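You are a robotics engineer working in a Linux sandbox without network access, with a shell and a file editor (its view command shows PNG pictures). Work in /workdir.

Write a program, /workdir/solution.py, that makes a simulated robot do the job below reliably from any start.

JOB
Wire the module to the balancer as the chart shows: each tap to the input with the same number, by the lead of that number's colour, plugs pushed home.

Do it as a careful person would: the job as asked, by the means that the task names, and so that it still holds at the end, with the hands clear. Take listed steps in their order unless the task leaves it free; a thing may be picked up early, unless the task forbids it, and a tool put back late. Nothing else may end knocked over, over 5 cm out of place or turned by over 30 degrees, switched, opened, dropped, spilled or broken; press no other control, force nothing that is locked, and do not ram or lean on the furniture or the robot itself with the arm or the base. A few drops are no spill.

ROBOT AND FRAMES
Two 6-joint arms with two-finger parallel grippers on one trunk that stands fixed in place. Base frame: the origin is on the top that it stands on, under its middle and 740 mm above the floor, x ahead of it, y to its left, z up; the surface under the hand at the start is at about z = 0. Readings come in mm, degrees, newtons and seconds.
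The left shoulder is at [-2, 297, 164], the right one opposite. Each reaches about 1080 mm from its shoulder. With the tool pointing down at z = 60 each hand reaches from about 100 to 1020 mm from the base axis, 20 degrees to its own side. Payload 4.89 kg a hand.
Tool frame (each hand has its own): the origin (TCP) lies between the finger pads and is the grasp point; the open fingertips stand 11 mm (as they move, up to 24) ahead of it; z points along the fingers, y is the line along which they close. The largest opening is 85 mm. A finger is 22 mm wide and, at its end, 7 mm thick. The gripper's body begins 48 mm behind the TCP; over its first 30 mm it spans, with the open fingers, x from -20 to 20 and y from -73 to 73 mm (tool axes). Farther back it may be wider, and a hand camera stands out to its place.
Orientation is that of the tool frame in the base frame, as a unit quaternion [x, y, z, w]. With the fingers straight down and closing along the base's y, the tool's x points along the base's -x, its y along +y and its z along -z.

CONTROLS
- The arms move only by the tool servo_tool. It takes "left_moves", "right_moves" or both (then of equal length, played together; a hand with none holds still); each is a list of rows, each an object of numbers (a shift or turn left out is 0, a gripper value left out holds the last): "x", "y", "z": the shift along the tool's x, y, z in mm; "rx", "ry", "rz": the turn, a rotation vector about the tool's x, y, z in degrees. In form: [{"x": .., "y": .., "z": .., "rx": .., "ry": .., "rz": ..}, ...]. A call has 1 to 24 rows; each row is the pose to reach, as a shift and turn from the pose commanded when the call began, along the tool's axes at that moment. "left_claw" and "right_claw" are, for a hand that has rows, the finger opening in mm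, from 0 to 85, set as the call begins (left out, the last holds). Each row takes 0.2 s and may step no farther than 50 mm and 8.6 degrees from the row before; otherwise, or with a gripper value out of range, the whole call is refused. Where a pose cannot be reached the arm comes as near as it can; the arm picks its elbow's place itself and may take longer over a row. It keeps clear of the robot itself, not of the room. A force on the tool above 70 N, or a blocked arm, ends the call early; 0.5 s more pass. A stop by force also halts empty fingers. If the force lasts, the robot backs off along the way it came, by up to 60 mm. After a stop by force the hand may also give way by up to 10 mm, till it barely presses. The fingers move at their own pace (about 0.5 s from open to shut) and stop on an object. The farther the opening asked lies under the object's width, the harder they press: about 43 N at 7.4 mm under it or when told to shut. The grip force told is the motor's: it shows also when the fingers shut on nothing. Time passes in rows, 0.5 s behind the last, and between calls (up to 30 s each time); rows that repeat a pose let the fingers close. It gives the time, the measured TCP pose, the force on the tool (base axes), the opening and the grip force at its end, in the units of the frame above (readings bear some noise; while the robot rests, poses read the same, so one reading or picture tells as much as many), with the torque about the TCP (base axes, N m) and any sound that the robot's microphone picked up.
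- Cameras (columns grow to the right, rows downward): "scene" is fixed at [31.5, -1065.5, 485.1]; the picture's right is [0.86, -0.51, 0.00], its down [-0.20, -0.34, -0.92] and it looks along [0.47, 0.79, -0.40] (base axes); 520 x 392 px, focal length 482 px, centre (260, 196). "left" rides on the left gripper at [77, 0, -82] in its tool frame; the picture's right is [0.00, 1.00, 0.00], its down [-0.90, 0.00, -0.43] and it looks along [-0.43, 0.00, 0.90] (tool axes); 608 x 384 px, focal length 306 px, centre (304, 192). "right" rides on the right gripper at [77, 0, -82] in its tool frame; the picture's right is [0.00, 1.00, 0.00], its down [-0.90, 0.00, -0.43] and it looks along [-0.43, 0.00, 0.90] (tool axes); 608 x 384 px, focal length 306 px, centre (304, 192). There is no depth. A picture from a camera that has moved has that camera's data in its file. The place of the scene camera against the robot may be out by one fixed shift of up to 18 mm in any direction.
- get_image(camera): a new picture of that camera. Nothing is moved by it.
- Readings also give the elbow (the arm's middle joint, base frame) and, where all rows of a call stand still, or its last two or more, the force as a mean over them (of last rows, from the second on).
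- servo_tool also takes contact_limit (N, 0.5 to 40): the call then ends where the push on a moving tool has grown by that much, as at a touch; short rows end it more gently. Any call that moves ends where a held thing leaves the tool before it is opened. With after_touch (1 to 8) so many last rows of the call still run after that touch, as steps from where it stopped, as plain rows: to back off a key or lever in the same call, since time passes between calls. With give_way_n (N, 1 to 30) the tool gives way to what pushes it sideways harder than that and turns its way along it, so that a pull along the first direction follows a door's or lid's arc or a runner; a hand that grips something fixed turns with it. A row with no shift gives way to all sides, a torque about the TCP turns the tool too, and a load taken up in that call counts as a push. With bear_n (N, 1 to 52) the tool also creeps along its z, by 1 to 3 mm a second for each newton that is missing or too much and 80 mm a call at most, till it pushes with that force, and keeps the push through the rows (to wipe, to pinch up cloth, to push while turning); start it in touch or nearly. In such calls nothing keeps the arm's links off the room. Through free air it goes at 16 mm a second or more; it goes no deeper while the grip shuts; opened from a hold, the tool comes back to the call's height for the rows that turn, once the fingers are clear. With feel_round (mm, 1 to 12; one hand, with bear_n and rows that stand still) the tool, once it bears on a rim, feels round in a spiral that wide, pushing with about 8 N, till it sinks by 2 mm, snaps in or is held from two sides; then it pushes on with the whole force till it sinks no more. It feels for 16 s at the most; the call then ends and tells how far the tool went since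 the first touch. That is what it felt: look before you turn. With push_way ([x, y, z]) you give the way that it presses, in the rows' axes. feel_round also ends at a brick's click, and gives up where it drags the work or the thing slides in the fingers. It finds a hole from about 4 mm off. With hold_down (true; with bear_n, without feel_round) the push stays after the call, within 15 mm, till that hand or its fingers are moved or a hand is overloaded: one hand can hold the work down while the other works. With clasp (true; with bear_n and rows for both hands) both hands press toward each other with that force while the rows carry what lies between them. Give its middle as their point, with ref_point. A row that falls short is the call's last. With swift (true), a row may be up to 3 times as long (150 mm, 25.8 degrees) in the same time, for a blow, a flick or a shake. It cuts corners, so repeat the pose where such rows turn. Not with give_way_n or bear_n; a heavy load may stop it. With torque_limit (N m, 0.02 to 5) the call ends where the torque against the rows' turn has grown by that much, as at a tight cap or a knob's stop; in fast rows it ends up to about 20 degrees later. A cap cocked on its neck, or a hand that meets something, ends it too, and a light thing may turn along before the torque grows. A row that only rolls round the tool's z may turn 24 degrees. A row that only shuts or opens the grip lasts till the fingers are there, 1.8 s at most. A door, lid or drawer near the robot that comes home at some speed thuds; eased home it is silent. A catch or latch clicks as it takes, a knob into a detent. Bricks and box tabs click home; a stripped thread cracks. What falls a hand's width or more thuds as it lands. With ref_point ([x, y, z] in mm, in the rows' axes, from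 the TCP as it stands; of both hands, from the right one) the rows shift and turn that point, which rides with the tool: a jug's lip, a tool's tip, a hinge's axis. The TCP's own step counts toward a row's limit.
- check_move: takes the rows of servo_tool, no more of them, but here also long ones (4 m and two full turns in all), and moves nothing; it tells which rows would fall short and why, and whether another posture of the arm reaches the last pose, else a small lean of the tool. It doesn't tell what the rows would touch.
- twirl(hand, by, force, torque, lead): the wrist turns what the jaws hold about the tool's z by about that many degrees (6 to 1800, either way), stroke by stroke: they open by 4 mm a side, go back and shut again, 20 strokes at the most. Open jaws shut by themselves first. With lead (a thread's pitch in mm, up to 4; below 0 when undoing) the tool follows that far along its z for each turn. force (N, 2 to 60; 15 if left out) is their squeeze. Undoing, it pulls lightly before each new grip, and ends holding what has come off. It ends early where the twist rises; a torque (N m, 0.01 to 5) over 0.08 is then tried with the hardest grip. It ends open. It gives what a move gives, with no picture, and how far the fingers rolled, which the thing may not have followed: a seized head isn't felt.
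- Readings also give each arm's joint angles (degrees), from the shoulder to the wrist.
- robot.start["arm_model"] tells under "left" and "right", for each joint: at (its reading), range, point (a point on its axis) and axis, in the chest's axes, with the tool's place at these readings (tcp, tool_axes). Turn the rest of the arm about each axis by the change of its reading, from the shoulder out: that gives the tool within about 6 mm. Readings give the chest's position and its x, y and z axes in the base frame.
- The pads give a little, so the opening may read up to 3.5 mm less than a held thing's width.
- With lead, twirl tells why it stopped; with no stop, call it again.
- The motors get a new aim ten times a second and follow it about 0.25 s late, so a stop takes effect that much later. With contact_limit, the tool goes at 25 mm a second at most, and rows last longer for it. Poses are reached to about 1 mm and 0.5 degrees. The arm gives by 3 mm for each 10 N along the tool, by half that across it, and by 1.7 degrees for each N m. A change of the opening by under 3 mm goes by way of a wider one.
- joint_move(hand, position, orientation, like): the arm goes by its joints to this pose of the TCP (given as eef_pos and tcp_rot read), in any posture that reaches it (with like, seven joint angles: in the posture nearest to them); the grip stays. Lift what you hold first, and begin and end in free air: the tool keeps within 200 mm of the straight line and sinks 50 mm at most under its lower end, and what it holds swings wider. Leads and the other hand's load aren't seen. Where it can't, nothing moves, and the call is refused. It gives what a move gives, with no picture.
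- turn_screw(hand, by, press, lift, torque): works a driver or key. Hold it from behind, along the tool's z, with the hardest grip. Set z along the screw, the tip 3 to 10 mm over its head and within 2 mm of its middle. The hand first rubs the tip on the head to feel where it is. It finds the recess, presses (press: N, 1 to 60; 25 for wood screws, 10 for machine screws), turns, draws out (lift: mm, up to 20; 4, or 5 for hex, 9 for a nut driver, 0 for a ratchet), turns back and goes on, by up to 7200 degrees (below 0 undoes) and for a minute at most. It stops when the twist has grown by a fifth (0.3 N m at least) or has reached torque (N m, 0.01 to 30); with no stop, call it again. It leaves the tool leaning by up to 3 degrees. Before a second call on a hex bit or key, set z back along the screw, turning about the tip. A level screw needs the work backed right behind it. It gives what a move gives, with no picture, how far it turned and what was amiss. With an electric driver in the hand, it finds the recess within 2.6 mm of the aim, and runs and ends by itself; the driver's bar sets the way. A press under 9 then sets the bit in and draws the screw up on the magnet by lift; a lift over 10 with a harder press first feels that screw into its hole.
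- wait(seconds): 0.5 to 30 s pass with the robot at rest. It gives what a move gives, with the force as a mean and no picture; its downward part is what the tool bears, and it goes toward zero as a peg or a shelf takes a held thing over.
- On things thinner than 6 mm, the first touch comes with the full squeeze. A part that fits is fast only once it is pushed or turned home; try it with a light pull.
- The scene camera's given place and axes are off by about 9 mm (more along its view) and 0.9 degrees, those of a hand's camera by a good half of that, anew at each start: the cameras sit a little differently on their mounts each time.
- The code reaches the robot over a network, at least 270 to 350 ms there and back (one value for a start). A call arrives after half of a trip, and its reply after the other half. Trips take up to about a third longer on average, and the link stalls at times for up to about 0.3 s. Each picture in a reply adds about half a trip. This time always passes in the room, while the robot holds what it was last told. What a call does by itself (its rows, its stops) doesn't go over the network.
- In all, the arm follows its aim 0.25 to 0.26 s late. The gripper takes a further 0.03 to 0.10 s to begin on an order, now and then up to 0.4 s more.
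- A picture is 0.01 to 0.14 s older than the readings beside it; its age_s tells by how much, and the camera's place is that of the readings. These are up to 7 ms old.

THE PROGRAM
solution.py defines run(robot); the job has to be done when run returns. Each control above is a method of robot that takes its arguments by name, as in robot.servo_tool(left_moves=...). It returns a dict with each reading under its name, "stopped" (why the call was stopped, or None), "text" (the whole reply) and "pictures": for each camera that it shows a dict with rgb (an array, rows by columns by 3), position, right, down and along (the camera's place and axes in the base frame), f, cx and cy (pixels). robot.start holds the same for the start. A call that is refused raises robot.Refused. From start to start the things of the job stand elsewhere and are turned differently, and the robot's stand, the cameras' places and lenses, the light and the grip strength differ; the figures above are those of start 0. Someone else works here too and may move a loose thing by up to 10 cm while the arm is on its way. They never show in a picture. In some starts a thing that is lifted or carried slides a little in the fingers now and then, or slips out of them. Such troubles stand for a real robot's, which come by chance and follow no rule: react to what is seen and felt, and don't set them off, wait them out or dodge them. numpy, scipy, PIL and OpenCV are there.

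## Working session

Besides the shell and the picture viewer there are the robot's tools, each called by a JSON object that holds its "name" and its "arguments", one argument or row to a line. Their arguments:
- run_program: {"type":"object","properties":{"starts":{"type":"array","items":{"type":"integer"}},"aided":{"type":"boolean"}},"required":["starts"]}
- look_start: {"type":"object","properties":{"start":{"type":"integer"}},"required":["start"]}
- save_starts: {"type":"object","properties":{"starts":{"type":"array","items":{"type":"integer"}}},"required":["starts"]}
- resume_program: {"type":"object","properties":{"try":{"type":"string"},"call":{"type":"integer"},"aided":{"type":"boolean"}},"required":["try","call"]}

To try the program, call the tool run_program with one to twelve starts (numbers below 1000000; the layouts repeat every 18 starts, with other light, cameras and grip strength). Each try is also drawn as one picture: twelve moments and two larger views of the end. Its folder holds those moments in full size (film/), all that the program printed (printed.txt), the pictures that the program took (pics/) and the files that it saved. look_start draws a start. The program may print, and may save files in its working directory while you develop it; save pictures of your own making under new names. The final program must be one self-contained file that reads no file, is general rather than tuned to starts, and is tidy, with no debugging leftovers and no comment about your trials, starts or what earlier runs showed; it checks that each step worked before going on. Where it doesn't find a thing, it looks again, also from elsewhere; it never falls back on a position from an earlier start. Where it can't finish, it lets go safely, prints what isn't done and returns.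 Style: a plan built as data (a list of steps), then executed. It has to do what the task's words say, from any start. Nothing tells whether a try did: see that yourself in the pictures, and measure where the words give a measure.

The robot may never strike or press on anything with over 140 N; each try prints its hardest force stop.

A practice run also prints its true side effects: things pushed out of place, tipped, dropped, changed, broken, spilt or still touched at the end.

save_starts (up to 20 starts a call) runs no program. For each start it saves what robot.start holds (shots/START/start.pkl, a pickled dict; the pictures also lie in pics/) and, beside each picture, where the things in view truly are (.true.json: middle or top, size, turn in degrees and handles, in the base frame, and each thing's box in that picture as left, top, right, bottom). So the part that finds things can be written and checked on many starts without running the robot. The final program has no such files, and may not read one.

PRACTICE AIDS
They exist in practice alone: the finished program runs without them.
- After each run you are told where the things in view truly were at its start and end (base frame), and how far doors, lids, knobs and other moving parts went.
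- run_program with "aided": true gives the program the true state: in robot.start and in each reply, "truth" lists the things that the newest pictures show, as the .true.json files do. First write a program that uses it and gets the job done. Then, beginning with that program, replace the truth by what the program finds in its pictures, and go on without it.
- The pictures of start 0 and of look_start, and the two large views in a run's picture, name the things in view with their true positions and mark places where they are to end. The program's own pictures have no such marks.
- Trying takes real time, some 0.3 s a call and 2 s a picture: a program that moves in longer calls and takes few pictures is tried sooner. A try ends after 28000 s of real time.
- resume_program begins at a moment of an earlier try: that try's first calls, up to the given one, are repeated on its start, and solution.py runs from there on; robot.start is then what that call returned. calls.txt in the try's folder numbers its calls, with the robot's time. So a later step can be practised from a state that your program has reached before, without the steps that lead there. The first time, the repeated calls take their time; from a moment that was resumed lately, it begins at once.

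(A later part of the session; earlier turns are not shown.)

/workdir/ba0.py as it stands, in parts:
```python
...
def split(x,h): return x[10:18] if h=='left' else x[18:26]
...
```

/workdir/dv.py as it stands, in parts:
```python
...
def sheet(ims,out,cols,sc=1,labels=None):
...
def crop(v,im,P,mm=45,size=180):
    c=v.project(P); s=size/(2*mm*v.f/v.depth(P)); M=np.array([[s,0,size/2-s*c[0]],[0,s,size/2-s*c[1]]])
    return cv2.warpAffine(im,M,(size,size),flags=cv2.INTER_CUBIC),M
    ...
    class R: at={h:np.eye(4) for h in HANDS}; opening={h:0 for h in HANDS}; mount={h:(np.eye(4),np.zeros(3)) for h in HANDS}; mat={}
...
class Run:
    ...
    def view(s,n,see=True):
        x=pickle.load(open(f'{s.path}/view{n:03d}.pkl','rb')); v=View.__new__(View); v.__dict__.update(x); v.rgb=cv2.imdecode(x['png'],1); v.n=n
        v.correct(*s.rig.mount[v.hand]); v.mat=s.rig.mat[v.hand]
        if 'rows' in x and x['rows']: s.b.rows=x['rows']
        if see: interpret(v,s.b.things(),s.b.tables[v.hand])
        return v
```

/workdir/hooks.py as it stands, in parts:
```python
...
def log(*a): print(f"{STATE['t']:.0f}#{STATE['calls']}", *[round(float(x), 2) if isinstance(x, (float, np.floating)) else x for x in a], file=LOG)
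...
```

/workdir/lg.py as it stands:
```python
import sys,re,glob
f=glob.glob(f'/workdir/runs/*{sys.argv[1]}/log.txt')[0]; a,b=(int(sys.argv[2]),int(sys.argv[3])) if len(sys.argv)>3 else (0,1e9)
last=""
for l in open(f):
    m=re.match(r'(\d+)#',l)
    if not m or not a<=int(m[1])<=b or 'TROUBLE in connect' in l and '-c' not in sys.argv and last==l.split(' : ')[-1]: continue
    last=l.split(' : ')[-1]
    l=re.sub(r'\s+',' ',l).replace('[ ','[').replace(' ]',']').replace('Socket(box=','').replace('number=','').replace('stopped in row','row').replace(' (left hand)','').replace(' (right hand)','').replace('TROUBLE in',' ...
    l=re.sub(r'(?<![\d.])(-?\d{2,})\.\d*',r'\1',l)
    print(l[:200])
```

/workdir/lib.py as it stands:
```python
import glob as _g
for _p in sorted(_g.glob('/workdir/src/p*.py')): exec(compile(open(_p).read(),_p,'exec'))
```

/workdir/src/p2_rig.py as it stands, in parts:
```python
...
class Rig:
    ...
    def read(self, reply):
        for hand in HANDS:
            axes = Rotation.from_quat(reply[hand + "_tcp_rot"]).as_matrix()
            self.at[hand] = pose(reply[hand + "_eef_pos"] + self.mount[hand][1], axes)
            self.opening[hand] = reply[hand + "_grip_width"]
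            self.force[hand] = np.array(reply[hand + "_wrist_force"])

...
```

View /workdir/runs/015_start0/film.png

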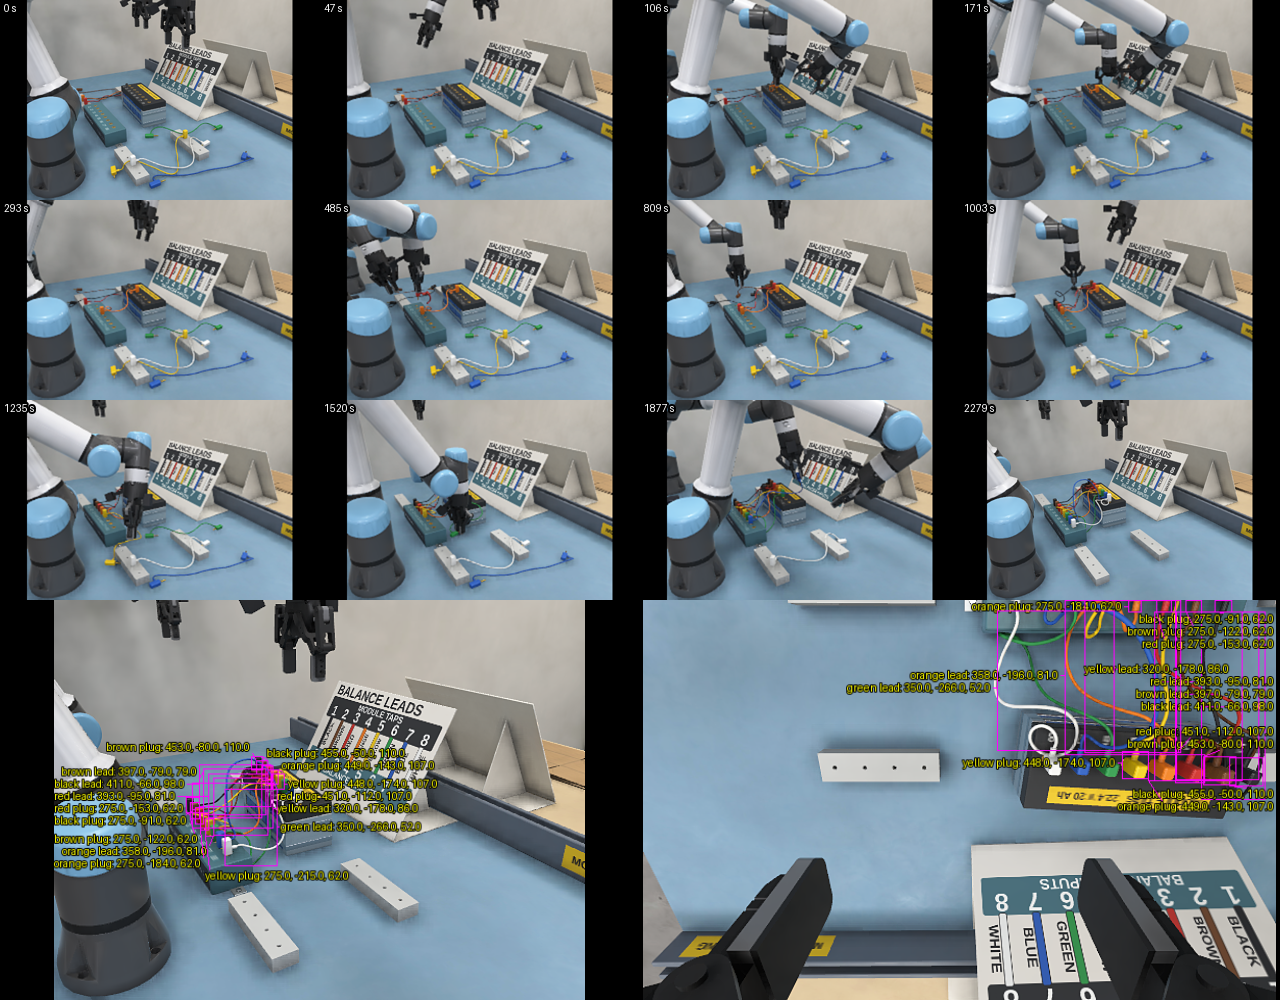

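```bash
cd /workdir && cat vs.py; python3 vs.py 015_start0 2 1.3 217 218 219 221; grep -h "pushed\|snap" runs/015_start0/log.txt | sed 's/  */ /g' | cut -c1-110 | head -50
```

```text
import sys
from dv import *
r=Run(sys.argv[1]); ns=[int(a) for a in sys.argv[4:]]
V=[r.view(n,False) for n in ns]
sheet([v.rgb for v in V],'v/a.png',int(sys.argv[2]),float(sys.argv[3]),[f'{v.n} {v.hand} t{v.t:.0f} {v.tag}' for v in V])
112#60 . l [ 450.1 -141.8 135.4] F [0.1, 0.2, 0.7] w 13.1 heard: snap stopped in row 8 (left hand): LIMIT
112#60 pushed True [ 0.7 -0.6 1.8] boot 176
247#125 . r [ 276.1 -184.3 87.6] F [-0.2, -0.7, 2.1] w 12.8 heard: snap stopped in row 8 (right hand): LIMIT
247#125 pushed True [ 0.2 -0.4 0.9] boot 0
352#177 . l [ 276.4 -152.2 86.4] F [-1.4, -3.3, 1.6] w 12.9 heard: snap stopped in row 8 (left hand): LIMIT
352#177 pushed True [-0.1 -0.3 3.1] boot 0
502#237 . r [ 274.8 -153.2 97.3] F [0.6, -0.4, 1.4] w 12.9 the right tool went since the first touch: [-0.6, -
504#238 pushed True [-0.5 -0.2 1.1] boot 0
590#283 . r [ 450.7 -111.3 131.8] F [0.4, -0.4, 0.9] w 12.8 the right tool went since the first touch: [0.7, -
592#284 pushed True [ 0.6 -0.2 1.5] boot 176
704#337 pushed True [ 1. -1.7 6.8] boot 176
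722#346 . r [453.6 -79. 158.7] F [-0.3, 1.1, 5.9] w 0.0 heard: snap stopped in row 7 (right hand): LIMIT
869#415 . r [ 276.6 -122. 86. ] F [-1.1, -0.5, 1.6] w 12.8 heard: snap stopped in row 7 (right hand): LIMIT
869#415 pushed True [ 0.1 -0.1 0.5] boot 0
966#462 . l [274.5 -90.6 88.1] F [-0.8, -0.1, 0.5] w 12.8 heard: snap stopped in row 8 (left hand): LIMIT
966#462 pushed True [-0.5 -0.6 2.1] boot 0
1102#533 pushed True [-0.2 -0.5 3.1] boot 176
1183#571 pushed True [-0.4 -0. 3.9] boot 0
1197#578 . r [ 277.1 -215.2 111.1] F [-0.1, -1.0, 2.0] w 0.0 heard: snap stopped in row 10 (right hand): LIMIT
1400#663 . l [ 448.5 -173. 133. ] F [-4.0, 1.0, 19.4] w 12.7 heard: snap
1400#663 pushed True [ 0.2 -0.8 2.3] boot 176
1488#704 . l [ 445.8 -203.4 133.8] F [1.7, -0.4, 1.8] w 12.8 heard: snap stopped in row 8 (left hand): LIMIT
1488#704 pushed True [-0. -0.2 1.2] boot 176
1599#755 pushed False [ 5.3 -1. 11.4] boot 0
1621#765 pushed True [ 0.9 -0.8 7.6] boot 0
1635#772 . r [ 275.3 -243.7 110.9] F [-0.2, 0.6, 1.8] w 0.2 heard: snap stopped in row 10 (right hand): LIMIT
1752#823 . l [ 274. -278.1 88.4] F [0.1, 0.8, 0.0] w 12.8 the left tool went since the first touch: [-0.4, -1.
1754#824 pushed True [ 0.7 -2. 1.2] boot 0
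1900#899 . l [ 442.2 -234.3 132.4] F [-3.2, 3.2, 18.5] w 13.1 heard: snap
1900#899 pushed True [-0.2 -0.2 0.3] boot 176
1977#935 . r [ 277.4 -308.8 92.2] F [0.9, 0.4, 0.5] w 12.8 the right tool went since the first touch: [-0.4, -
1977#935 pushed True [-0.4 -1.1 0.4] boot 0
2106#1001 . l [ 441.3 -265. 133.6] F [-1.4, 0.9, 23.7] w 12.9 heard: snap
2106#1001 pushed True [ 0.5 -0.1 2.3] boot 176
2208#1060 . r [456.6 -48.5 157.9] F [0.2, 0.1, 5.3] w 0.0 heard: snap stopped in row 7 (right hand): LIMIT
```

View /workdir/v/a.png

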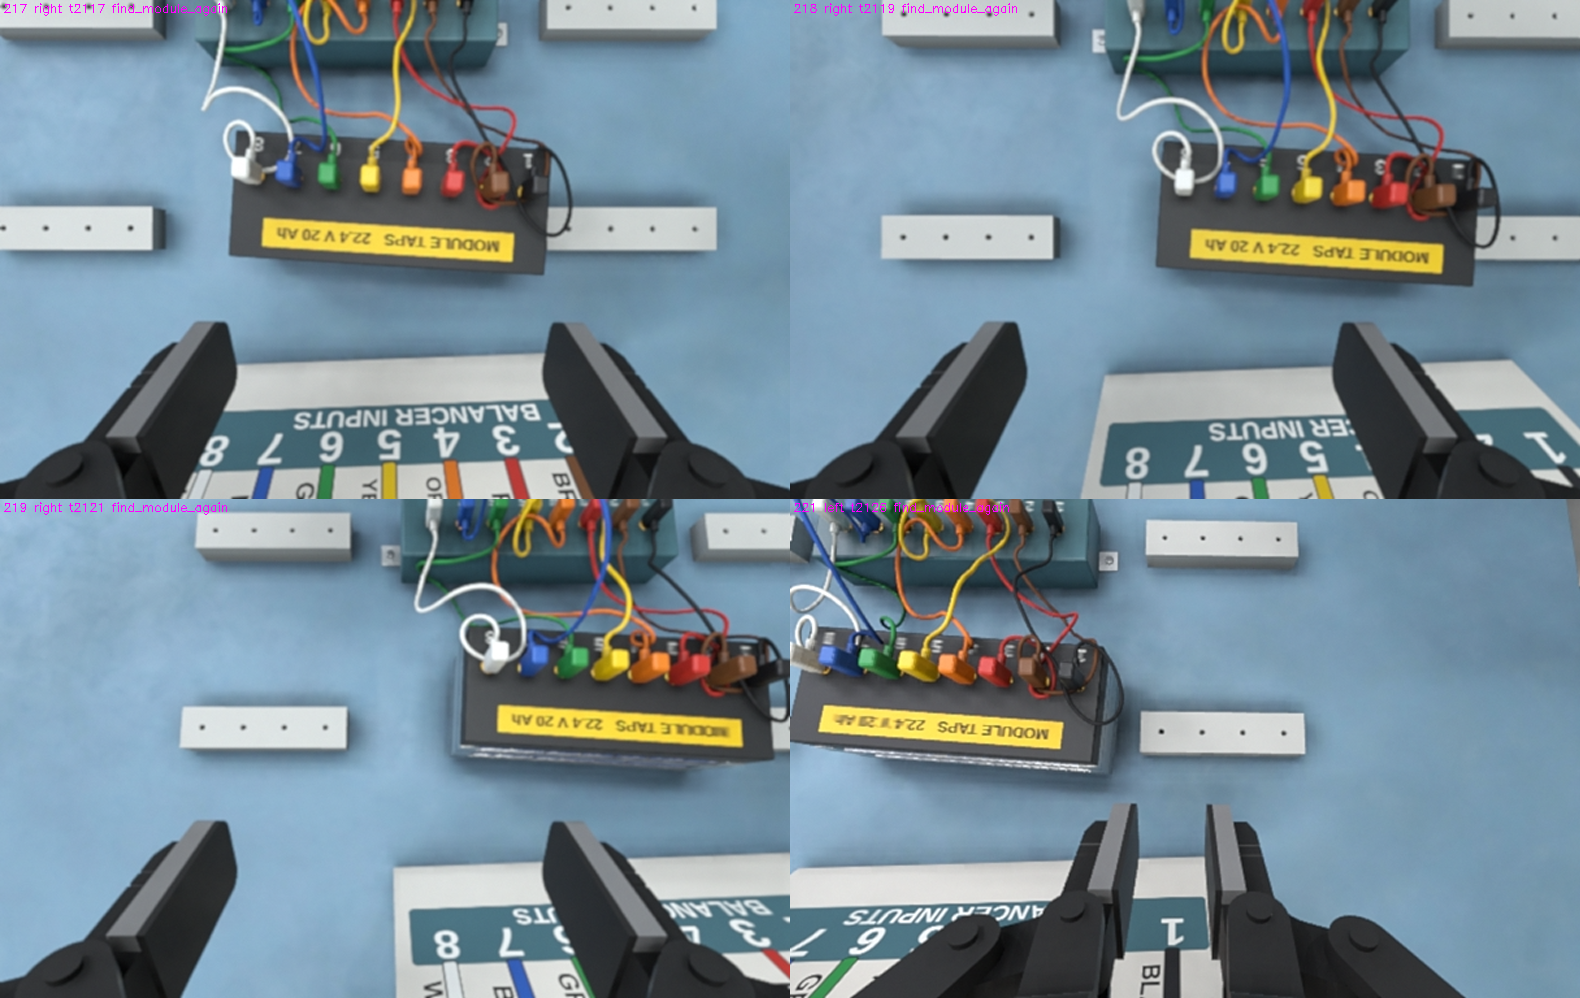

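```bash
cd /workdir && python3 lg.py 015_start1 1320 1570 | cut -c1-150 | grep -v "study\|!! connect"; python3 lg.py 015_start1 2700 2800 | cut -c1-150 | grep -v "study\|!! connect"
```

```text
1323#604 . r [409 -142 131] F [0.1, -0.9, 1.6] w 12 the right tool went since the first touch: [0.4, -0.1, -6.5] heard: snap row 2: it sank and bears 
1323#604 pushed True [-0.3 -0. 0.4] boot 178 
1325#606 connect ===== green [balancer] stuck None 
1342#618 fit green [138, 139, 140] [393 -326 17] q 0.9 lead 0.07 pin z -0.47 boot z 0.22 
1342#618 take lead right merit -5.63 open 19 slant 0.0 anchor [411 -142 116] 
1355#624 . r [420 -307 49] F [-3.0, 0.7, 4.0] w 2.5 row 2: LIMIT 
1355#624 !! take : the plug does not come up 
1355#624 put_down [560 -321 3.] 
1357#625 . r [420 -307 49] F [-4.6, -0.1, 3.2] w 2.5 row 1: LIMIT 
1357#625 !! put_down : the right hand was stopped on its way 
1357#625 PRINT wire lead 6: the plug does not come up 
1357#625 give_up 
1359#627 connect ===== green [balancer] stuck None 
1374#638 fit green [143, 144, 145] [393 -326 17] q 0.91 lead 0.09 pin z -0.47 boot z 0.22 
1374#638 take lead right merit -5.89 open 19 slant 0.0 anchor [411 -142 116] 
1387#644 . r [418 -300 54] F [1.1, -2.5, -2.8] w 2.2 row 3: LIMIT 
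1387#644 !! take : the plug does not come up 
1387#644 put_down [560 -317 3.] 
1389#645 . r [417 -300 54] F [0.0, -3.7, -4.0] w 2.2 row 1: LIMIT 
1389#645 !! put_down : the right hand was stopped on its way 
1389#645 PRINT wire lead 6: the plug does not come up 
1389#645 give_up 
1394#648 connect ===== green [balancer] stuck None 
1410#659 fit green [148, 149, 150] [393 -326 16] q 0.9 lead 0.08 pin z -0.47 boot z 0.23 
1410#659 take lead right merit -5.65 open 19 slant 0.0 anchor [411 -142 116] 
1424#666 . r [421 -305 52] F [0.3, 1.2, -1.8] w 2.3 row 3: LIMIT 
1424#666 !! take : the plug does not come up 
1424#666 put_down [560 -321 3.] 
1426#667 . r [421 -305 53] F [-0.1, -1.0, -2.6] w 2.3 row 1: LIMIT 
1426#667 !! put_down : the right hand was stopped on its way 
1426#667 PRINT wire lead 6: the plug does not come up 
1426#667 give_up 
1428#669 connect ===== green [balancer] stuck None 
1443#680 fit green [153, 154, 155] [393 -326 17] q 0.89 lead 0.06 pin z -0.54 boot z 0.23 
1443#680 PRINT wire lead 6: its plug cannot be taken where it lies 
1443#680 connect ===== green [module, balancer] stuck [393 -326 17] 
1458#690 fit green [158, 159, 160] [411 -141 116] q 0.79 lead 0.19 pin z -1.0 boot z 0.03 
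1458#690 take top right merit 4.58 open 23 slant 1.8  
1468#693 . r [412 -141 150] F [0.8, 0.2, -0.3] w 23 row 1: LIMIT 
1471#695 !! take : the fingers met something on the way in 
1471#695 PRINT wire lead 6: the fingers met something on the way in 
1471#695 connect ===== green [module, balancer] stuck [393 -326 17] 
1489#707 fit green [163, 164, 165] [411 -141 116] q 0.74 lead 0.17 pin z -1.0 boot z 0.04 
1489#707 take top right merit 2.64 open 23 slant 2.16  
1501#711 . r [414 -141 149] F [0.9, -0.4, -0.4] w 23 row 5: LIMIT 
1504#713 !! take : the fingers met something on the way in 
1504#713 PRINT wire lead 6: the fingers met something on the way in 
1504#713 connect ===== green [module, balancer] stuck [393 -326 17] 
1523#725 fit green [168, 169, 170] [412 -141 116] q 0.75 lead 0.16 pin z -1.0 boot z 0.03 
1523#725 take top right merit 2.08 open 23 slant 1.77  
1533#729 . r [413 -142 146] F [-0.5, -0.8, 0.3] w 23 row 3: LIMIT 
1535#731 !! take : the fingers met something on the way in 
1535#731 PRINT wire lead 6: the fingers met something on the way in 
1535#731 connect ===== blue [module, balancer] stuck None 
1550#742 fit blue [173, 174, 175] [204 -458 6.4] q 0.87 lead 0.09 pin z 0.02 boot z -0.03 
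1550#742 take pin left merit -3.66 open 11 slant 12  
1563#747 . l [215 -430 43] F [-0.1, 0.5, -0.3] w 11 left hand out of reach, approached as far as the arm can: row 1 (row 1: the arm would meet the oth
1566#749 !! take : the fingers met something on the way in 
1566#749 PRINT wire lead 7: the fingers met something on the way in 
1566#749 connect ===== blue [module, balancer] stuck None 
2700#1371 fit green [350, 351, 352] [403 -213 107] q 0.0 lead 0.04 pin z 0.2 boot z 0.81 
2708#1377 fit green [353, 354, 355] [391 -212 116] q 0.23 lead 0.1 pin z 0.86 boot z -0.11 
2717#1383 fit green [356, 357, 358] [411 -141 116] q 0.84 lead 0.19 pin z -1.0 boot z 0.02 
2717#1383 take body right merit -6.34 open 25 slant 1.19  
2730#1390 . r [412 -142 175] F [-0.5, -0.4, -1.8] w 15 heard: pop 
2730#1390 tow [393 -327 17] 
2730#1390 noway right [124 -599 110] from [411 -142 175] 
2730#1390 noway right [124 -599 110] from [411 -142 175] 
2743#1391 . r [419 -375 216] F [0.5, 7.1, -2.6] w 15 row 8: LIMIT 
2743#1391 !! tow : the right hand was stopped on its way 
2743#1391 put_down [504 -321 3.] 
2756#1395 PRINT wire lead 6: the right hand was stopped on its way 
2756#1395 connect ===== green [module, balancer] stuck [393 -327 17] 
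2761#1399 module True [-1.5 0.5 0.] 
2770#1406 fit green [361, 362, 363] [486 -325 9.7] q 0.87 lead 0.07 pin z -0.06 boot z 1.0 
2770#1406 take body right merit -6.33 open 25 slant 2.63  
2785#1413 tow [393 -327 17] 
2791#1414 . r [474 -382 127] F [-1.7, 4.7, -1.8] w 12 row 4: LIMIT 
2791#1414 !! tow : the right hand was stopped on its way 
2791#1414 put_down [508 -381 3.] 
2794#1415 . r [477 -380 125] F [-0.8, -0.3, -0.9] w 12 row 6: LIMIT 
2794#1415 !! put_down : the right hand was stopped on its way 
2794#1415 PRINT wire lead 6: the right hand was stopped on its way 
2794#1415 give_up 
2798#1416 . r [477 -380 49] F [0.7, 0.1, 1.2] w 12 row 18: LIMIT 
```

```bash
cd /workdir && python3 vs.py 015_start1 3 0.9 138 139 140 158 361 362; cp v/a.png v/b.png; python3 lg.py 015_start2 1300 1750 | cut -c1-130 | grep -v "study\|!! \|give_up\|noway" | head -40
```

```text
1301#642 connect ===== yellow [module, balancer] stuck None 
1318#653 fit yellow [160, 161, 162] [228 -470 10] q 0.68 lead 0.01 pin z 0.1 boot z 0.34 te [-1.1 -0.8 0.] 
1321#655 fit yellow [160, 161, 162, 163] [228 -470 9.9] q 0.67 lead 0.02 pin z 0.13 boot z 0.3 te [-0.8 -1.2 -0.1] 
1324#657 fit yellow [160, 161, 162, 163, 164] [228 -470 10] q 0.64 lead 0.01 pin z 0.12 boot z 0.34 te [-1. -0.9 -0.3] 
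1324#657 take lead right merit -6.54 open 19 slant 0.0  
1340#664 . r [290 -468 64] F [-1.6, 0.1, -2.5] w 2.6 row 5: LIMIT 
1340#664 put_down [363 -419 3.] 
1342#665 . r [289 -468 65] F [-2.4, 0.4, -2.9] w 2.6 row 1: LIMIT 
1342#665 PRINT wire lead 5: the plug does not come up 
1346#668 connect ===== yellow [module, balancer] stuck None 
1361#679 fit yellow [167, 168, 169] [532 -467 5.8] q 0.77 lead 0.04 pin z 0.04 boot z 0.01 te [-0.1 0.6 0.8] 
1361#679 take pin right merit 2.61 open 17 slant 0.0  
1376#686 hand_over 
1386#687 receive [444 -440 140] 
1390#690 held yellow pin [170, 171] q 0.53 tip [1. -0.3 0.2] deg 3.13 te [-0.6 -0.6 -0.6] 
1402#698 insert balancer, 4) 
1427#704 held yellow top [172, 173] q 0.4 tip [-1.2 0.9 0.5] deg 1.6 te [0.1 0.4 0.] 
1442#712 . l [273 -214 85] F [-2.1, 1.6, 20] w 13 heard: snap 
1442#712 pushed True [1.1 -0.4 -1.8] boot 0 
1446#714 connect ===== yellow [module] stuck None 
1463#725 fit yellow [176, 177, 178] [228 -470 12] q 0.73 lead 0.01 pin z -0.1 boot z 0.99 te [-0.2 -1. 0.5] 
1466#727 fit yellow [176, 177, 178, 179] [229 -470 12] q 0.69 lead 0.0 pin z -0.12 boot z 0.17 te [-0.4 -0.8 1.] 
1470#729 fit yellow [176, 177, 178, 179, 180] [228 -470 11] q 0.7 lead 0.02 pin z -0.04 boot z 1.0 te [-0.1 -0.9 1.] 
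1470#729 take lead right merit -8.22 open 19 slant 28 anchor [275 -215 71] 
1490#739 . r [267 -459 58] F [-1.9, -1.4, -4.7] w 2.1 row 2: LIMIT 
1490#739 put_down [335 -471 3.] 
1491#740 . r [267 -460 58] F [-2.9, -1.8, -4.5] w 2.1 row 1: LIMIT 
1491#740 PRINT wire lead 5: the plug does not come up 
1496#743 connect ===== yellow [module] stuck None 
1511#754 fit yellow [183, 184, 185] [228 -470 12] q 0.67 lead 0.01 pin z -0.08 boot z 1.0 te [-0.2 -0.7 0.5] 
1514#756 fit yellow [183, 184, 185, 186] [228 -470 12] q 0.65 lead 0.02 pin z -0.09 boot z 1.0 te [-0.3 -0.7 0.6] 
1518#758 fit yellow [183, 184, 185, 186, 187] [228 -470 11] q 0.75 lead 0.02 pin z -0.08 boot z 0.99 te [-0.2 -0.9 1.1] 
1518#758 take lead left merit -8.99 open 19 slant 0.0 anchor [275 -215 71] 
1538#767 . l [262 -454 61] F [-0.4, -0.8, -2.2] w 2.3 row 3: LIMIT 
1538#767 put_down [135 -355 3.] 
1538#767 put_down [135 -27 3.] 
1542#769 . l [261 -454 61] F [-0.3, 0.0, -2.2] w 2.3 row 1: LIMIT 
1542#769 PRINT wire lead 5: the plug does not come up 
1546#772 connect ===== yellow [module] stuck None 
1564#783 fit yellow [190, 191, 192] [228 -469 11] q 0.7 lead 0.01 pin z -0.11 boot z 0.99 te [-0.2 -1.2 1.1] 
```

View /workdir/v/b.png

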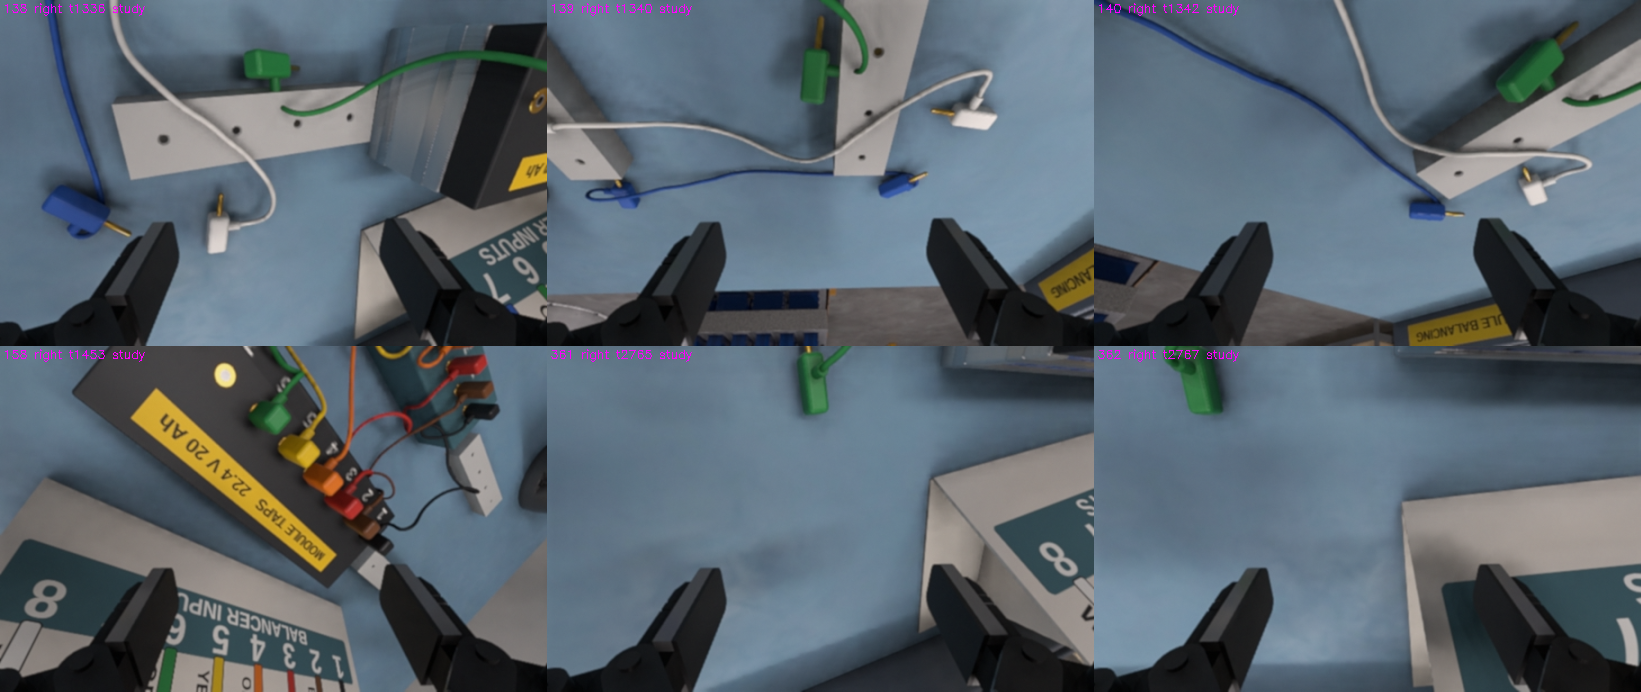

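```bash
cd /workdir && python3 lg.py 015_start12 1300 1560 | cut -c1-130 | grep -v "study\|!! \|give_up\|noway\|held" | head -40; for s in 1 2 3 4 14 16; do echo "== $s"; grep -B2 -A1 -i "70 N\|too high\|exceed\|above" runs/015_start$s/log.txt | sed 's/  */ /g' | cut -c1-170 | head -12; done; tail -5 runs/015_start6/log.txt | cut -c1-200
```

```text
1308#612 . l [451 164 131] F [-0.2, 0.0, 0.5] w 12 heard: snap row 7: LIMIT 
1308#612 pushed True [0. 0.2 0.6] boot -171 
1311#614 connect ===== green [module, balancer] stuck None 
1329#626 fit green [145, 146, 147] [447 -1.2 15] q 0.9 lead 0.03 pin z -0.05 boot z 0.97 
1329#626 take pin right merit -0.54 open 17 slant 24  
1344#633 hand_over 
1346#634 PRINT wire lead 6: the right hand was stopped on its way 
1349#636 connect ===== green [module, balancer] stuck None 
1374#649 fit green [150, 151, 152] [203 75 6.1] q 0.9 lead 0.09 pin z 0.02 boot z -0.05 
1374#649 take pin left merit 3.06 open 17 slant 0.0  
1394#658 hand_over 
1406#659 receive [293 79 185] 
1421#669 insert balancer, 5) 
1445#679 . r [273 153 86] F [-0.3, -0.8, 1.1] w 13 heard: snap row 7: LIMIT 
1445#679 pushed True [0. -0. 1.5] boot 0 
1448#681 connect ===== green [module] stuck None 
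1464#692 fit green [159, 160, 161] [446 -10 28] q 0.81 lead 0.09 pin z 0.39 boot z -0.28 
1464#692 take lead right merit -6.42 open 19 slant 0.0 anchor [274 153 71] 
1476#698 . r [461 -4.8 71] F [-0.9, 0.6, 0.2] w 2.3 row 3: LIMIT 
1476#698 put_down [402 -44 3.] 
1490#700 . r [397 -27 39] F [-0.3, 0.1, 3.3] w 2.3 row 15: LIMIT 
1493#702 PRINT wire lead 6: the plug does not come up 
1493#702 connect ===== green [module] stuck None 
1508#713 fit green [164, 165, 166] [404 -85 14] q 0.87 lead 0.08 pin z 0.44 boot z 0.38 
1508#713 take pin right merit 0.85 open 17 slant 26 anchor [274 153 71] 
1523#719 hand_over 
1532#721 receive [444 -41 139] 
1550#733 insert module, 5) 
== 1
2269#1094 press Socket(box='balancer', number=6) True
2276#1098 . l [ 223.4 -158.7 113.5] F [0.6, 0.4, 3.4] w 0.1 stopped in row 11 (left hand): LIMIT
2279#1099 . l [ 224.4 -159.4 113.3] F [0.8, -0.2, 4.3] w 0.1 stopped in row 7 (left hand): the force on the tool passed its limit at 70 N (the readings are from after the
2280#1100 press Socket(box='balancer', number=7) True
== 2
368#183 pushed True [ 0.5 -0. -0.1] boot -175
381#189 . r [ 447.8 -161.3 158.3] F [-0.7, -0.3, 2.3] w 0.0 heard: snap stopped in row 9 (right hand): LIMIT
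382#190 . r [ 448.6 -161.5 157.9] F [0.5, 1.1, 4.2] w 0.0 stopped in row 4 (right hand): the force on the tool passed its limit at 70 N (the readings are from after the s
384#191 press Socket(box='module', number=2) True
--
640#285 held brown top [60, 61] q 0.44 tip moved [-1.6 -0. 0.3] deg 2.58 true-est [ 0.4 -0.3 -1. ]
651#291 pushed True [ 1.2 0.7 -3.8] boot 0
664#298 . r [ 275.4 -122.1 113.1] F [0.7, 0.4, 3.6] w 0.0 heard: snap stopped in row 10 (right hand): the force on the tool passed its limit at 70 N (the readings are fro
666#299 . r [ 275.6 -122.6 112.8] F [-0.3, 1.1, 5.0] w 0.0 stopped in row 6 (right hand): LIMIT
--
2019#998 pushed True [ 0.5 -0.7 0.6] boot 0
2035#1006 . r [ 277.2 -247.6 113.5] F [0.0, -0.9, 3.7] w 0.0 stopped in row 10 (right hand): LIMIT
== 3
967#479 take lead right merit -6.2 open 19 slant 0.0 anchor None
984#489 put_down [ 338.7 -260.3 3. ]
995#491 . r [ 348.7 -259.1 37. ] F [0.0, 0.3, 0.0] w 2.0 stopped in row 14 (right hand): the force on the tool passed its limit at 70 N (the readings are from after the s
998#493 connect ===== yellow ['module', 'balancer'] stuck None
--
2750#1342 press Socket(box='balancer', number=6) True
2760#1347 . l [458.1 105. 158.3] F [0.9, -0.9, 4.6] w 0.1 stopped in row 10 (left hand): LIMIT
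2762#1348 . l [457.8 104.5 158.3] F [0.1, 0.1, 4.4] w 0.1 stopped in row 5 (left hand): the force on the tool passed its limit at 70 N (the readings are from after the st
2763#1349 press Socket(box='module', number=0) True
== 4
1111#537 pushed True [-0.4 -0.7 6.5] boot 0
1125#544 . l [277.1 184.8 113.3] F [0.6, 0.6, 5.4] w 0.0 heard: snap stopped in row 10 (left hand): LIMIT
1127#545 . l [277.8 184.5 113. ] F [-0.6, 0.6, 7.8] w 0.0 stopped in row 5 (left hand): the force on the tool passed its limit at 70 N (the readings are from after the st
1128#546 press Socket(box='balancer', number=4) True
== 14
1785#849 pushed True [-0.3 0.4 5.5] boot 0
1798#856 . r [ 276.5 -109. 114.6] F [0.2, -0.2, 3.6] w 0.0 stopped in row 9 (right hand): LIMIT
1800#857 . r [ 276.7 -107.7 113.4] F [-0.6, 0.1, 4.9] w 0.0 heard: snap stopped in row 8 (right hand): the force on the tool passed its limit at 70 N (the readings are fr
1801#858 press Socket(box='balancer', number=7) True
== 16
405#184 pushed True [0.1 0.3 4.8] boot -179
417#191 . r [ 437.8 -120. 158.3] F [-0.1, -0.5, 2.7] w 0.0 stopped in row 10 (right hand): LIMIT
419#192 . r [ 438.5 -119.2 158.3] F [3.1, -0.1, 4.5] w 0.0 heard: snap stopped in row 5 (right hand): the force on the tool passed its limit at 70 N (the readings are fro
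420#193 press Socket(box='module', number=3) True
1670#790    . l [  586.7 -1313.1   188.3] F [331939.7, -755454.1, 528505.8] w 32.0 stopped in row 1: the simulation cannot go on
1670#790   TROUBLE in tow : the left hand was stopped on its way
1670#790   TROUBLE in connect : the left hand was stopped on its way
1670#790 PRINT wire lead 6: the left hand was stopped on its way
1670#790 give_up
```

```bash
cd /workdir && cat > cv.py <<'E'
"""cv.py COLS MM run:t ...   crops of the views of the last fit before time t"""
import sys,re
from dv import *
ims=[];lab=[];R={}
for a in sys.argv[3:]:
    name,t=a.split(':'); name=name if '_' in name else open('cur').read().strip()+'_start'+name
    if name not in R: R[name]=Run(name)
    r=R[name]; last=None
    for l in open(r.path+'/log.txt'):
        m=re.match(r'(\d+)#\d+ +(fit|held) \w+ (?:\w+ )?\[([\d, ]+)\]',l)
        if m and int(m[1])<=int(t): last=[int(x) for x in m[3].split(',')]
    f=[f for f in r.fits if f['views']==last][-1]
    for n in (last*3)[:3]:
        v=r.view(n,False); im,M=crop(v,v.rgb,f['T'][:3,3],float(sys.argv[2]),260); ims.append(im); lab.append(f"{a} {f['colour']} v{n}")
sheet(ims,'v/a.png',int(sys.argv[1]),1,lab)
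E
echo 015 > cur; python3 cv.py 6 70 2:1330 3:1142 3:2327 5:1799 9:2766 8:1276 3:280 12:1470; python3 lg.py 015_start6 1500 1670 | cut -c1-130 | grep -v "study\|!! \|give_up\|held"
```

```text
1506#701 module True [1.2 0.7 -1.2] 
1516#707 . r [186 -19 114] F [-0.2, -0.1, 0.1] w 85 right hand out of reach, approached as far as the arm can: row 7 (row 7: the a
1519#709 . r [186 -19 114] F [0.0, 0.3, -0.3] w 85 right hand out of reach, approached as far as the arm can: row 1 (row 1: the ar
1520#710 . r [186 -19 114] F [-0.2, 0.5, 0.4] w 85 right hand out of reach, approached as far as the arm can: row 1 (row 1: the ar
1522#712 fit green [166, 167, 168] [262 35 10] q 0.79 lead 0.08 pin z -0.28 boot z -0.11 te [1.7 -0.4 -0.1] 
1522#712 take lead left merit -9.31 open 19 slant 0.0 anchor [441 173 116] 
1538#720 shut left lead 0.0 
1540#722 PRINT wire lead 6: the fingers shut to 0.0 mm 
1540#722 connect ===== green [balancer] stuck None 
1555#733 fit green [171, 172, 173] [262 35 9.9] q 0.84 lead 0.08 pin z -0.25 boot z -0.05 te [2. -0.5 0.3] 
1555#733 take lead left merit -40 open 13 slant 28 anchor [442 172 116] 
1564#736 . l [302 71 82] F [-1.2, 0.0, 0.6] w 12 row 1: LIMIT 
1567#738 PRINT wire lead 6: the fingers met something on the way in 
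1567#738 connect ===== green [balancer] stuck None 
1584#748 . r [189 -16 114] F [0.0, -0.5, 0.7] w 85 right hand out of reach, approached as far as the arm can: row 7 (row 7: the ar
1585#749 . r [189 -16 114] F [-1.6, -0.3, -0.5] w 85 right hand out of reach, approached as far as the arm can: row 1 (row 1: the 
1587#751 fit green [176, 177, 178] [262 35 10] q 0.78 lead 0.05 pin z -0.25 boot z -0.07 te [2. -0.2 0.] 
1587#751 PRINT wire lead 6: its plug cannot be taken where it lies 
1587#751 connect ===== green [module, balancer] stuck [262 35 10] 
1603#762 fit green [181, 182, 183] [441 172 118] q 0.85 lead 0.13 pin z -1.0 boot z 0.05 te [1.6 0.2 -0.5] 
1603#762 take top left merit 4.36 open 23 slant 4.51  
1612#765 . l [442 178 156] F [0.3, -0.7, -0.2] w 22 row 1: LIMIT 
1614#767 PRINT wire lead 6: the fingers met something on the way in 
1614#767 connect ===== green [module, balancer] stuck [262 35 10] 
1630#780 fit green [186, 187, 188] [442 173 118] q 0.81 lead 0.12 pin z -1.0 boot z 0.07 te [1.6 -1. -0.5] 
1630#780 take top left merit -0.13 open 23 slant 12  
1645#788 . l [439 173 174] F [-0.7, 0.4, -0.3] w 13 heard: pop 
1645#788 tow [262 35 10] 
1670#790 . l [586 -1313 188] F [331939, -755454, 528505] w 32 row 1: the simulation cannot go on 
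1670#790 PRINT wire lead 6: the left hand was stopped on its way 
```

View /workdir/v/a.png

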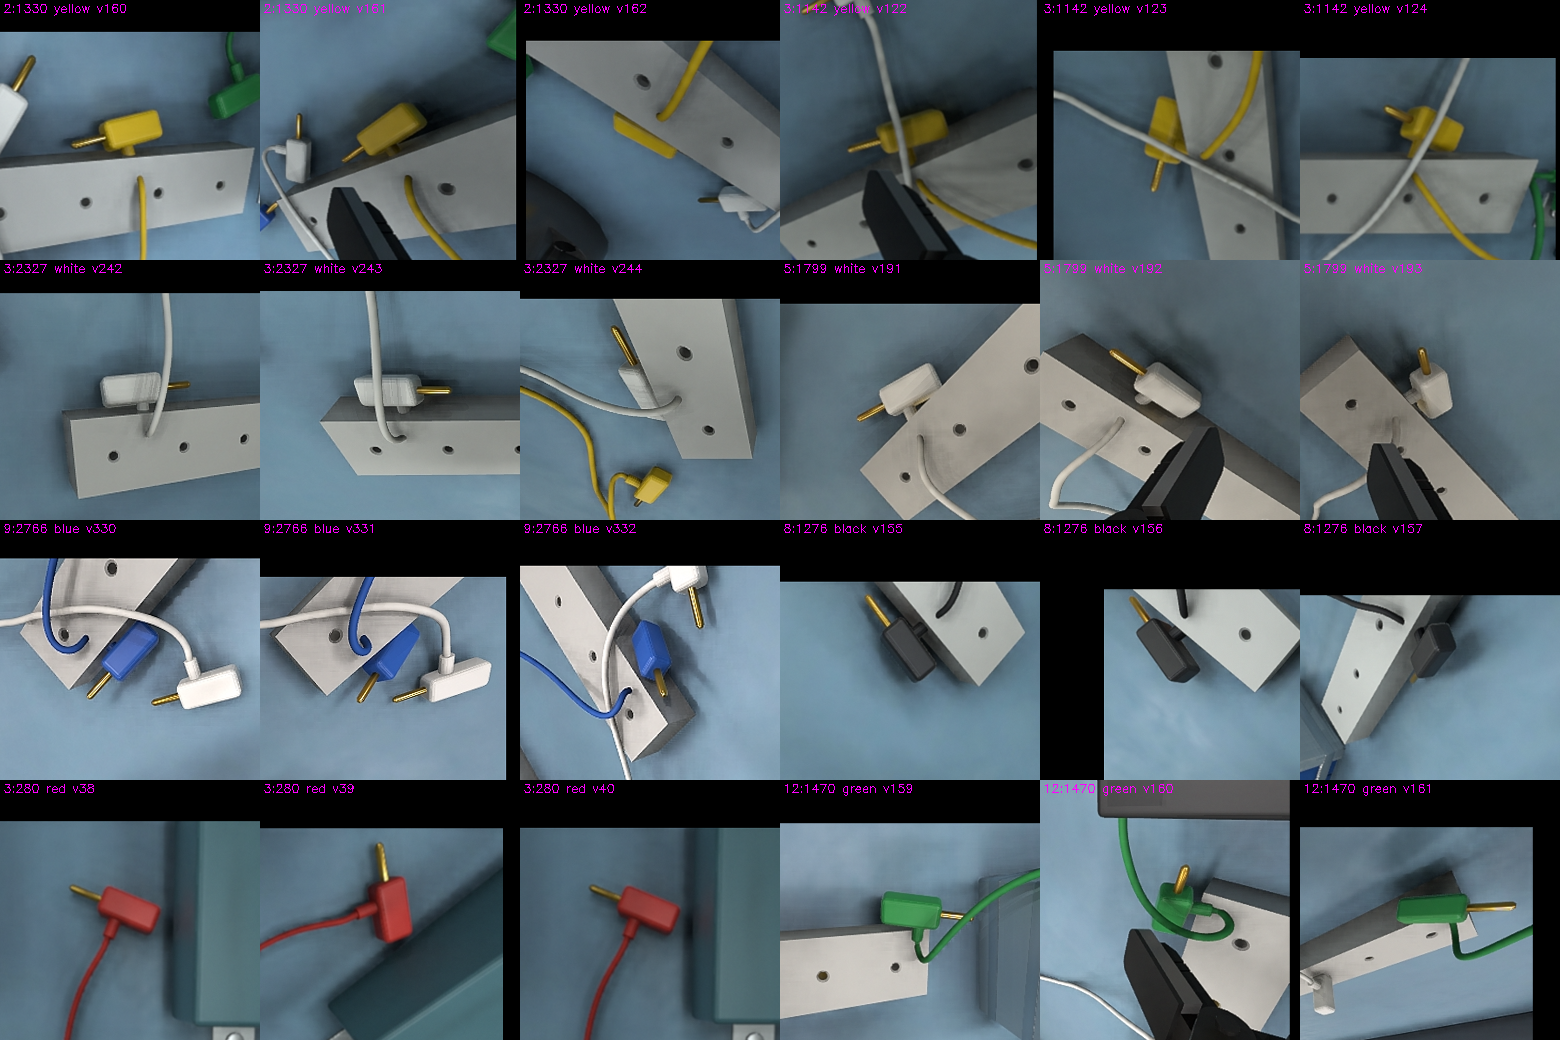

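```bash
cd /workdir
for a in "3 white" "5 white" "9 blue" "8 black" "3 yellow"; do set -- $a; echo $a; grep "fit $2" runs/015_start$1/log.txt | sed 's/  */ /g' | cut -c1-100 | head -4; done; python3 lg.py 015_start8 1230 1400 | cut -c1-130 | grep -v "study\|!! \|give_up\|noway\|held" | head -30
```

```text
3 white
2236#1081 fit white [235, 236, 237] [ 210.3 -180.2 7.2] q 0.78 lead 0.08 pin z 0.02 boot z 0.16
2313#1117 fit white [242, 243, 244] [ 449. -327.7 9.8] q 0.79 lead 0.03 pin z 0.11 boot z 0.34
2348#1138 fit white [247, 248, 249] [ 314.1 -223.8 7.1] q 0.76 lead 0.06 pin z 0.01 boot z 0.03
2417#1171 fit white [254, 255, 256] [ 449.5 -327.4 10.9] q 0.79 lead 0.03 pin z 0.07 boot z 0.58
5 white
1567#749 fit white [170, 171, 172] [ 429.9 -250.2 40.1] q 0.3 lead 0.04 pin z -1.0 boot z 0.03
1664#787 fit white [177, 178, 179] [ 177.2 -261.8 11.7] q 0.76 lead 0.02 pin z 0.28 boot z 0.09
1667#789 fit white [177, 178, 179, 180] [ 177.1 -261.7 11.6] q 0.76 lead 0.02 pin z 0.27 boot z 0.2
1670#791 fit white [177, 178, 179, 180, 181] [ 177.2 -262.1 11.6] q 0.79 lead 0.0 pin z 0.29 boot z 
9 blue
2622#1298 fit blue [311, 312, 313] [ 259.8 -443.4 40. ] q 0.79 lead 0.18 pin z -1.0 boot z 0.04
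2705#1339 fit blue [319, 320, 321] [ 509.2 -425.2 12.9] q 0.88 lead 0.02 pin z 0.47 boot z 0.88
2709#1341 fit blue [319, 320, 321, 322] [ 508.7 -425. 13. ] q 0.86 lead 0.01 pin z 0.46 boot z 0.15
2712#1343 fit blue [319, 320, 321, 322, 323] [ 508.8 -425. 13. ] q 0.88 lead 0.01 pin z 0.45 boot z 
8 black
1188#574 fit black [145, 146, 147] [258.3 298.9 40.1] q 0.76 lead 0.15 pin z -0.99 boot z 0.07 true-
1259#613 fit black [155, 156, 157] [515.1 317.4 20.3] q 0.66 lead 0.03 pin z -0.32 boot z -0.05 true
1301#642 fit black [163, 164, 165] [515.7 317.6 21. ] q 0.69 lead 0.03 pin z -0.35 boot z -0.23 true
1338#665 fit black [169, 170, 171] [517.1 313.8 19.8] q 0.69 lead 0.08 pin z -0.62 boot z -0.05 true
3 yellow
884#440 fit yellow [101, 102, 103] [ 529. -282.3 6.3] q 0.75 lead 0.06 pin z 0.03 boot z -0.03 true-
967#479 fit yellow [108, 109, 110] [ 419.7 -282.2 8.3] q 0.76 lead 0.09 pin z -0.0 boot z -0.34 true
1014#504 fit yellow [113, 114, 115] [ 336.9 -265.2 6.6] q 0.67 lead 0.05 pin z 0.02 boot z -0.08 tru
1111#555 fit yellow [122, 123, 124] [ 225.7 -249.3 11.8] q 0.61 lead 0.01 pin z 0.3 boot z 0.3 true-
1230#592 . l [425 124 141] F [-0.5, 0.0, 1.2] w 12 heard: snap row 7: LIMIT 
1230#592 pushed True [1. 0.7 1.1] boot -173 
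1233#594 connect ===== black [balancer] stuck None 
1240#599 module False [0. 0. 0.] 
1240#599 find_module_again 
1245#602 label 152 None 
1247#604 label 153 None 
1249#606 label 154 [0.1 0.6 -0.] 
1259#613 fit black [155, 156, 157] [515 317 20] q 0.66 lead 0.03 pin z -0.32 boot z -0.05 te [2. 0.1 -0.4] 
1259#613 take lead left merit -7.97 open 13 slant 0.0 anchor [422 124 116] 
1275#622 . l [485 314 52] F [1.6, -0.6, -3.4] w 2.3 row 3: LIMIT 
1275#622 put_down [402 279 3.] 
1276#623 . l [485 314 52] F [4.0, 0.6, -3.8] w 2.3 row 1: LIMIT 
1276#623 PRINT wire lead 1: the plug does not come up 
1280#625 connect ===== black [balancer] stuck None 
1284#629 module False [0. 0. 0.] 
1284#629 find_module_again 
1287#631 label 160 None 
1289#633 label 161 None 
1291#635 label 162 [0. 0.1 0.] 
1301#642 fit black [163, 164, 165] [515 317 21] q 0.69 lead 0.03 pin z -0.35 boot z -0.23 te [1.5 0.7 0.2] 
1301#642 take lead left merit -8.4 open 13 slant 0.0 anchor [422 124 116] 
1315#649 . l [487 314 50] F [4.9, 1.6, 0.2] w 2.8 row 3: LIMIT 
1315#649 put_down [402 279 3.] 
1316#650 . l [488 314 50] F [1.6, 0.8, -0.3] w 2.8 row 1: LIMIT 
1316#650 PRINT wire lead 1: the plug does not come up 
1319#652 connect ===== black [balancer] stuck None 
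1325#656 module False [0. 0. 0.] 
1325#656 find_module_again 
1328#658 label 168 [0.1 0.5 0.1] 
```

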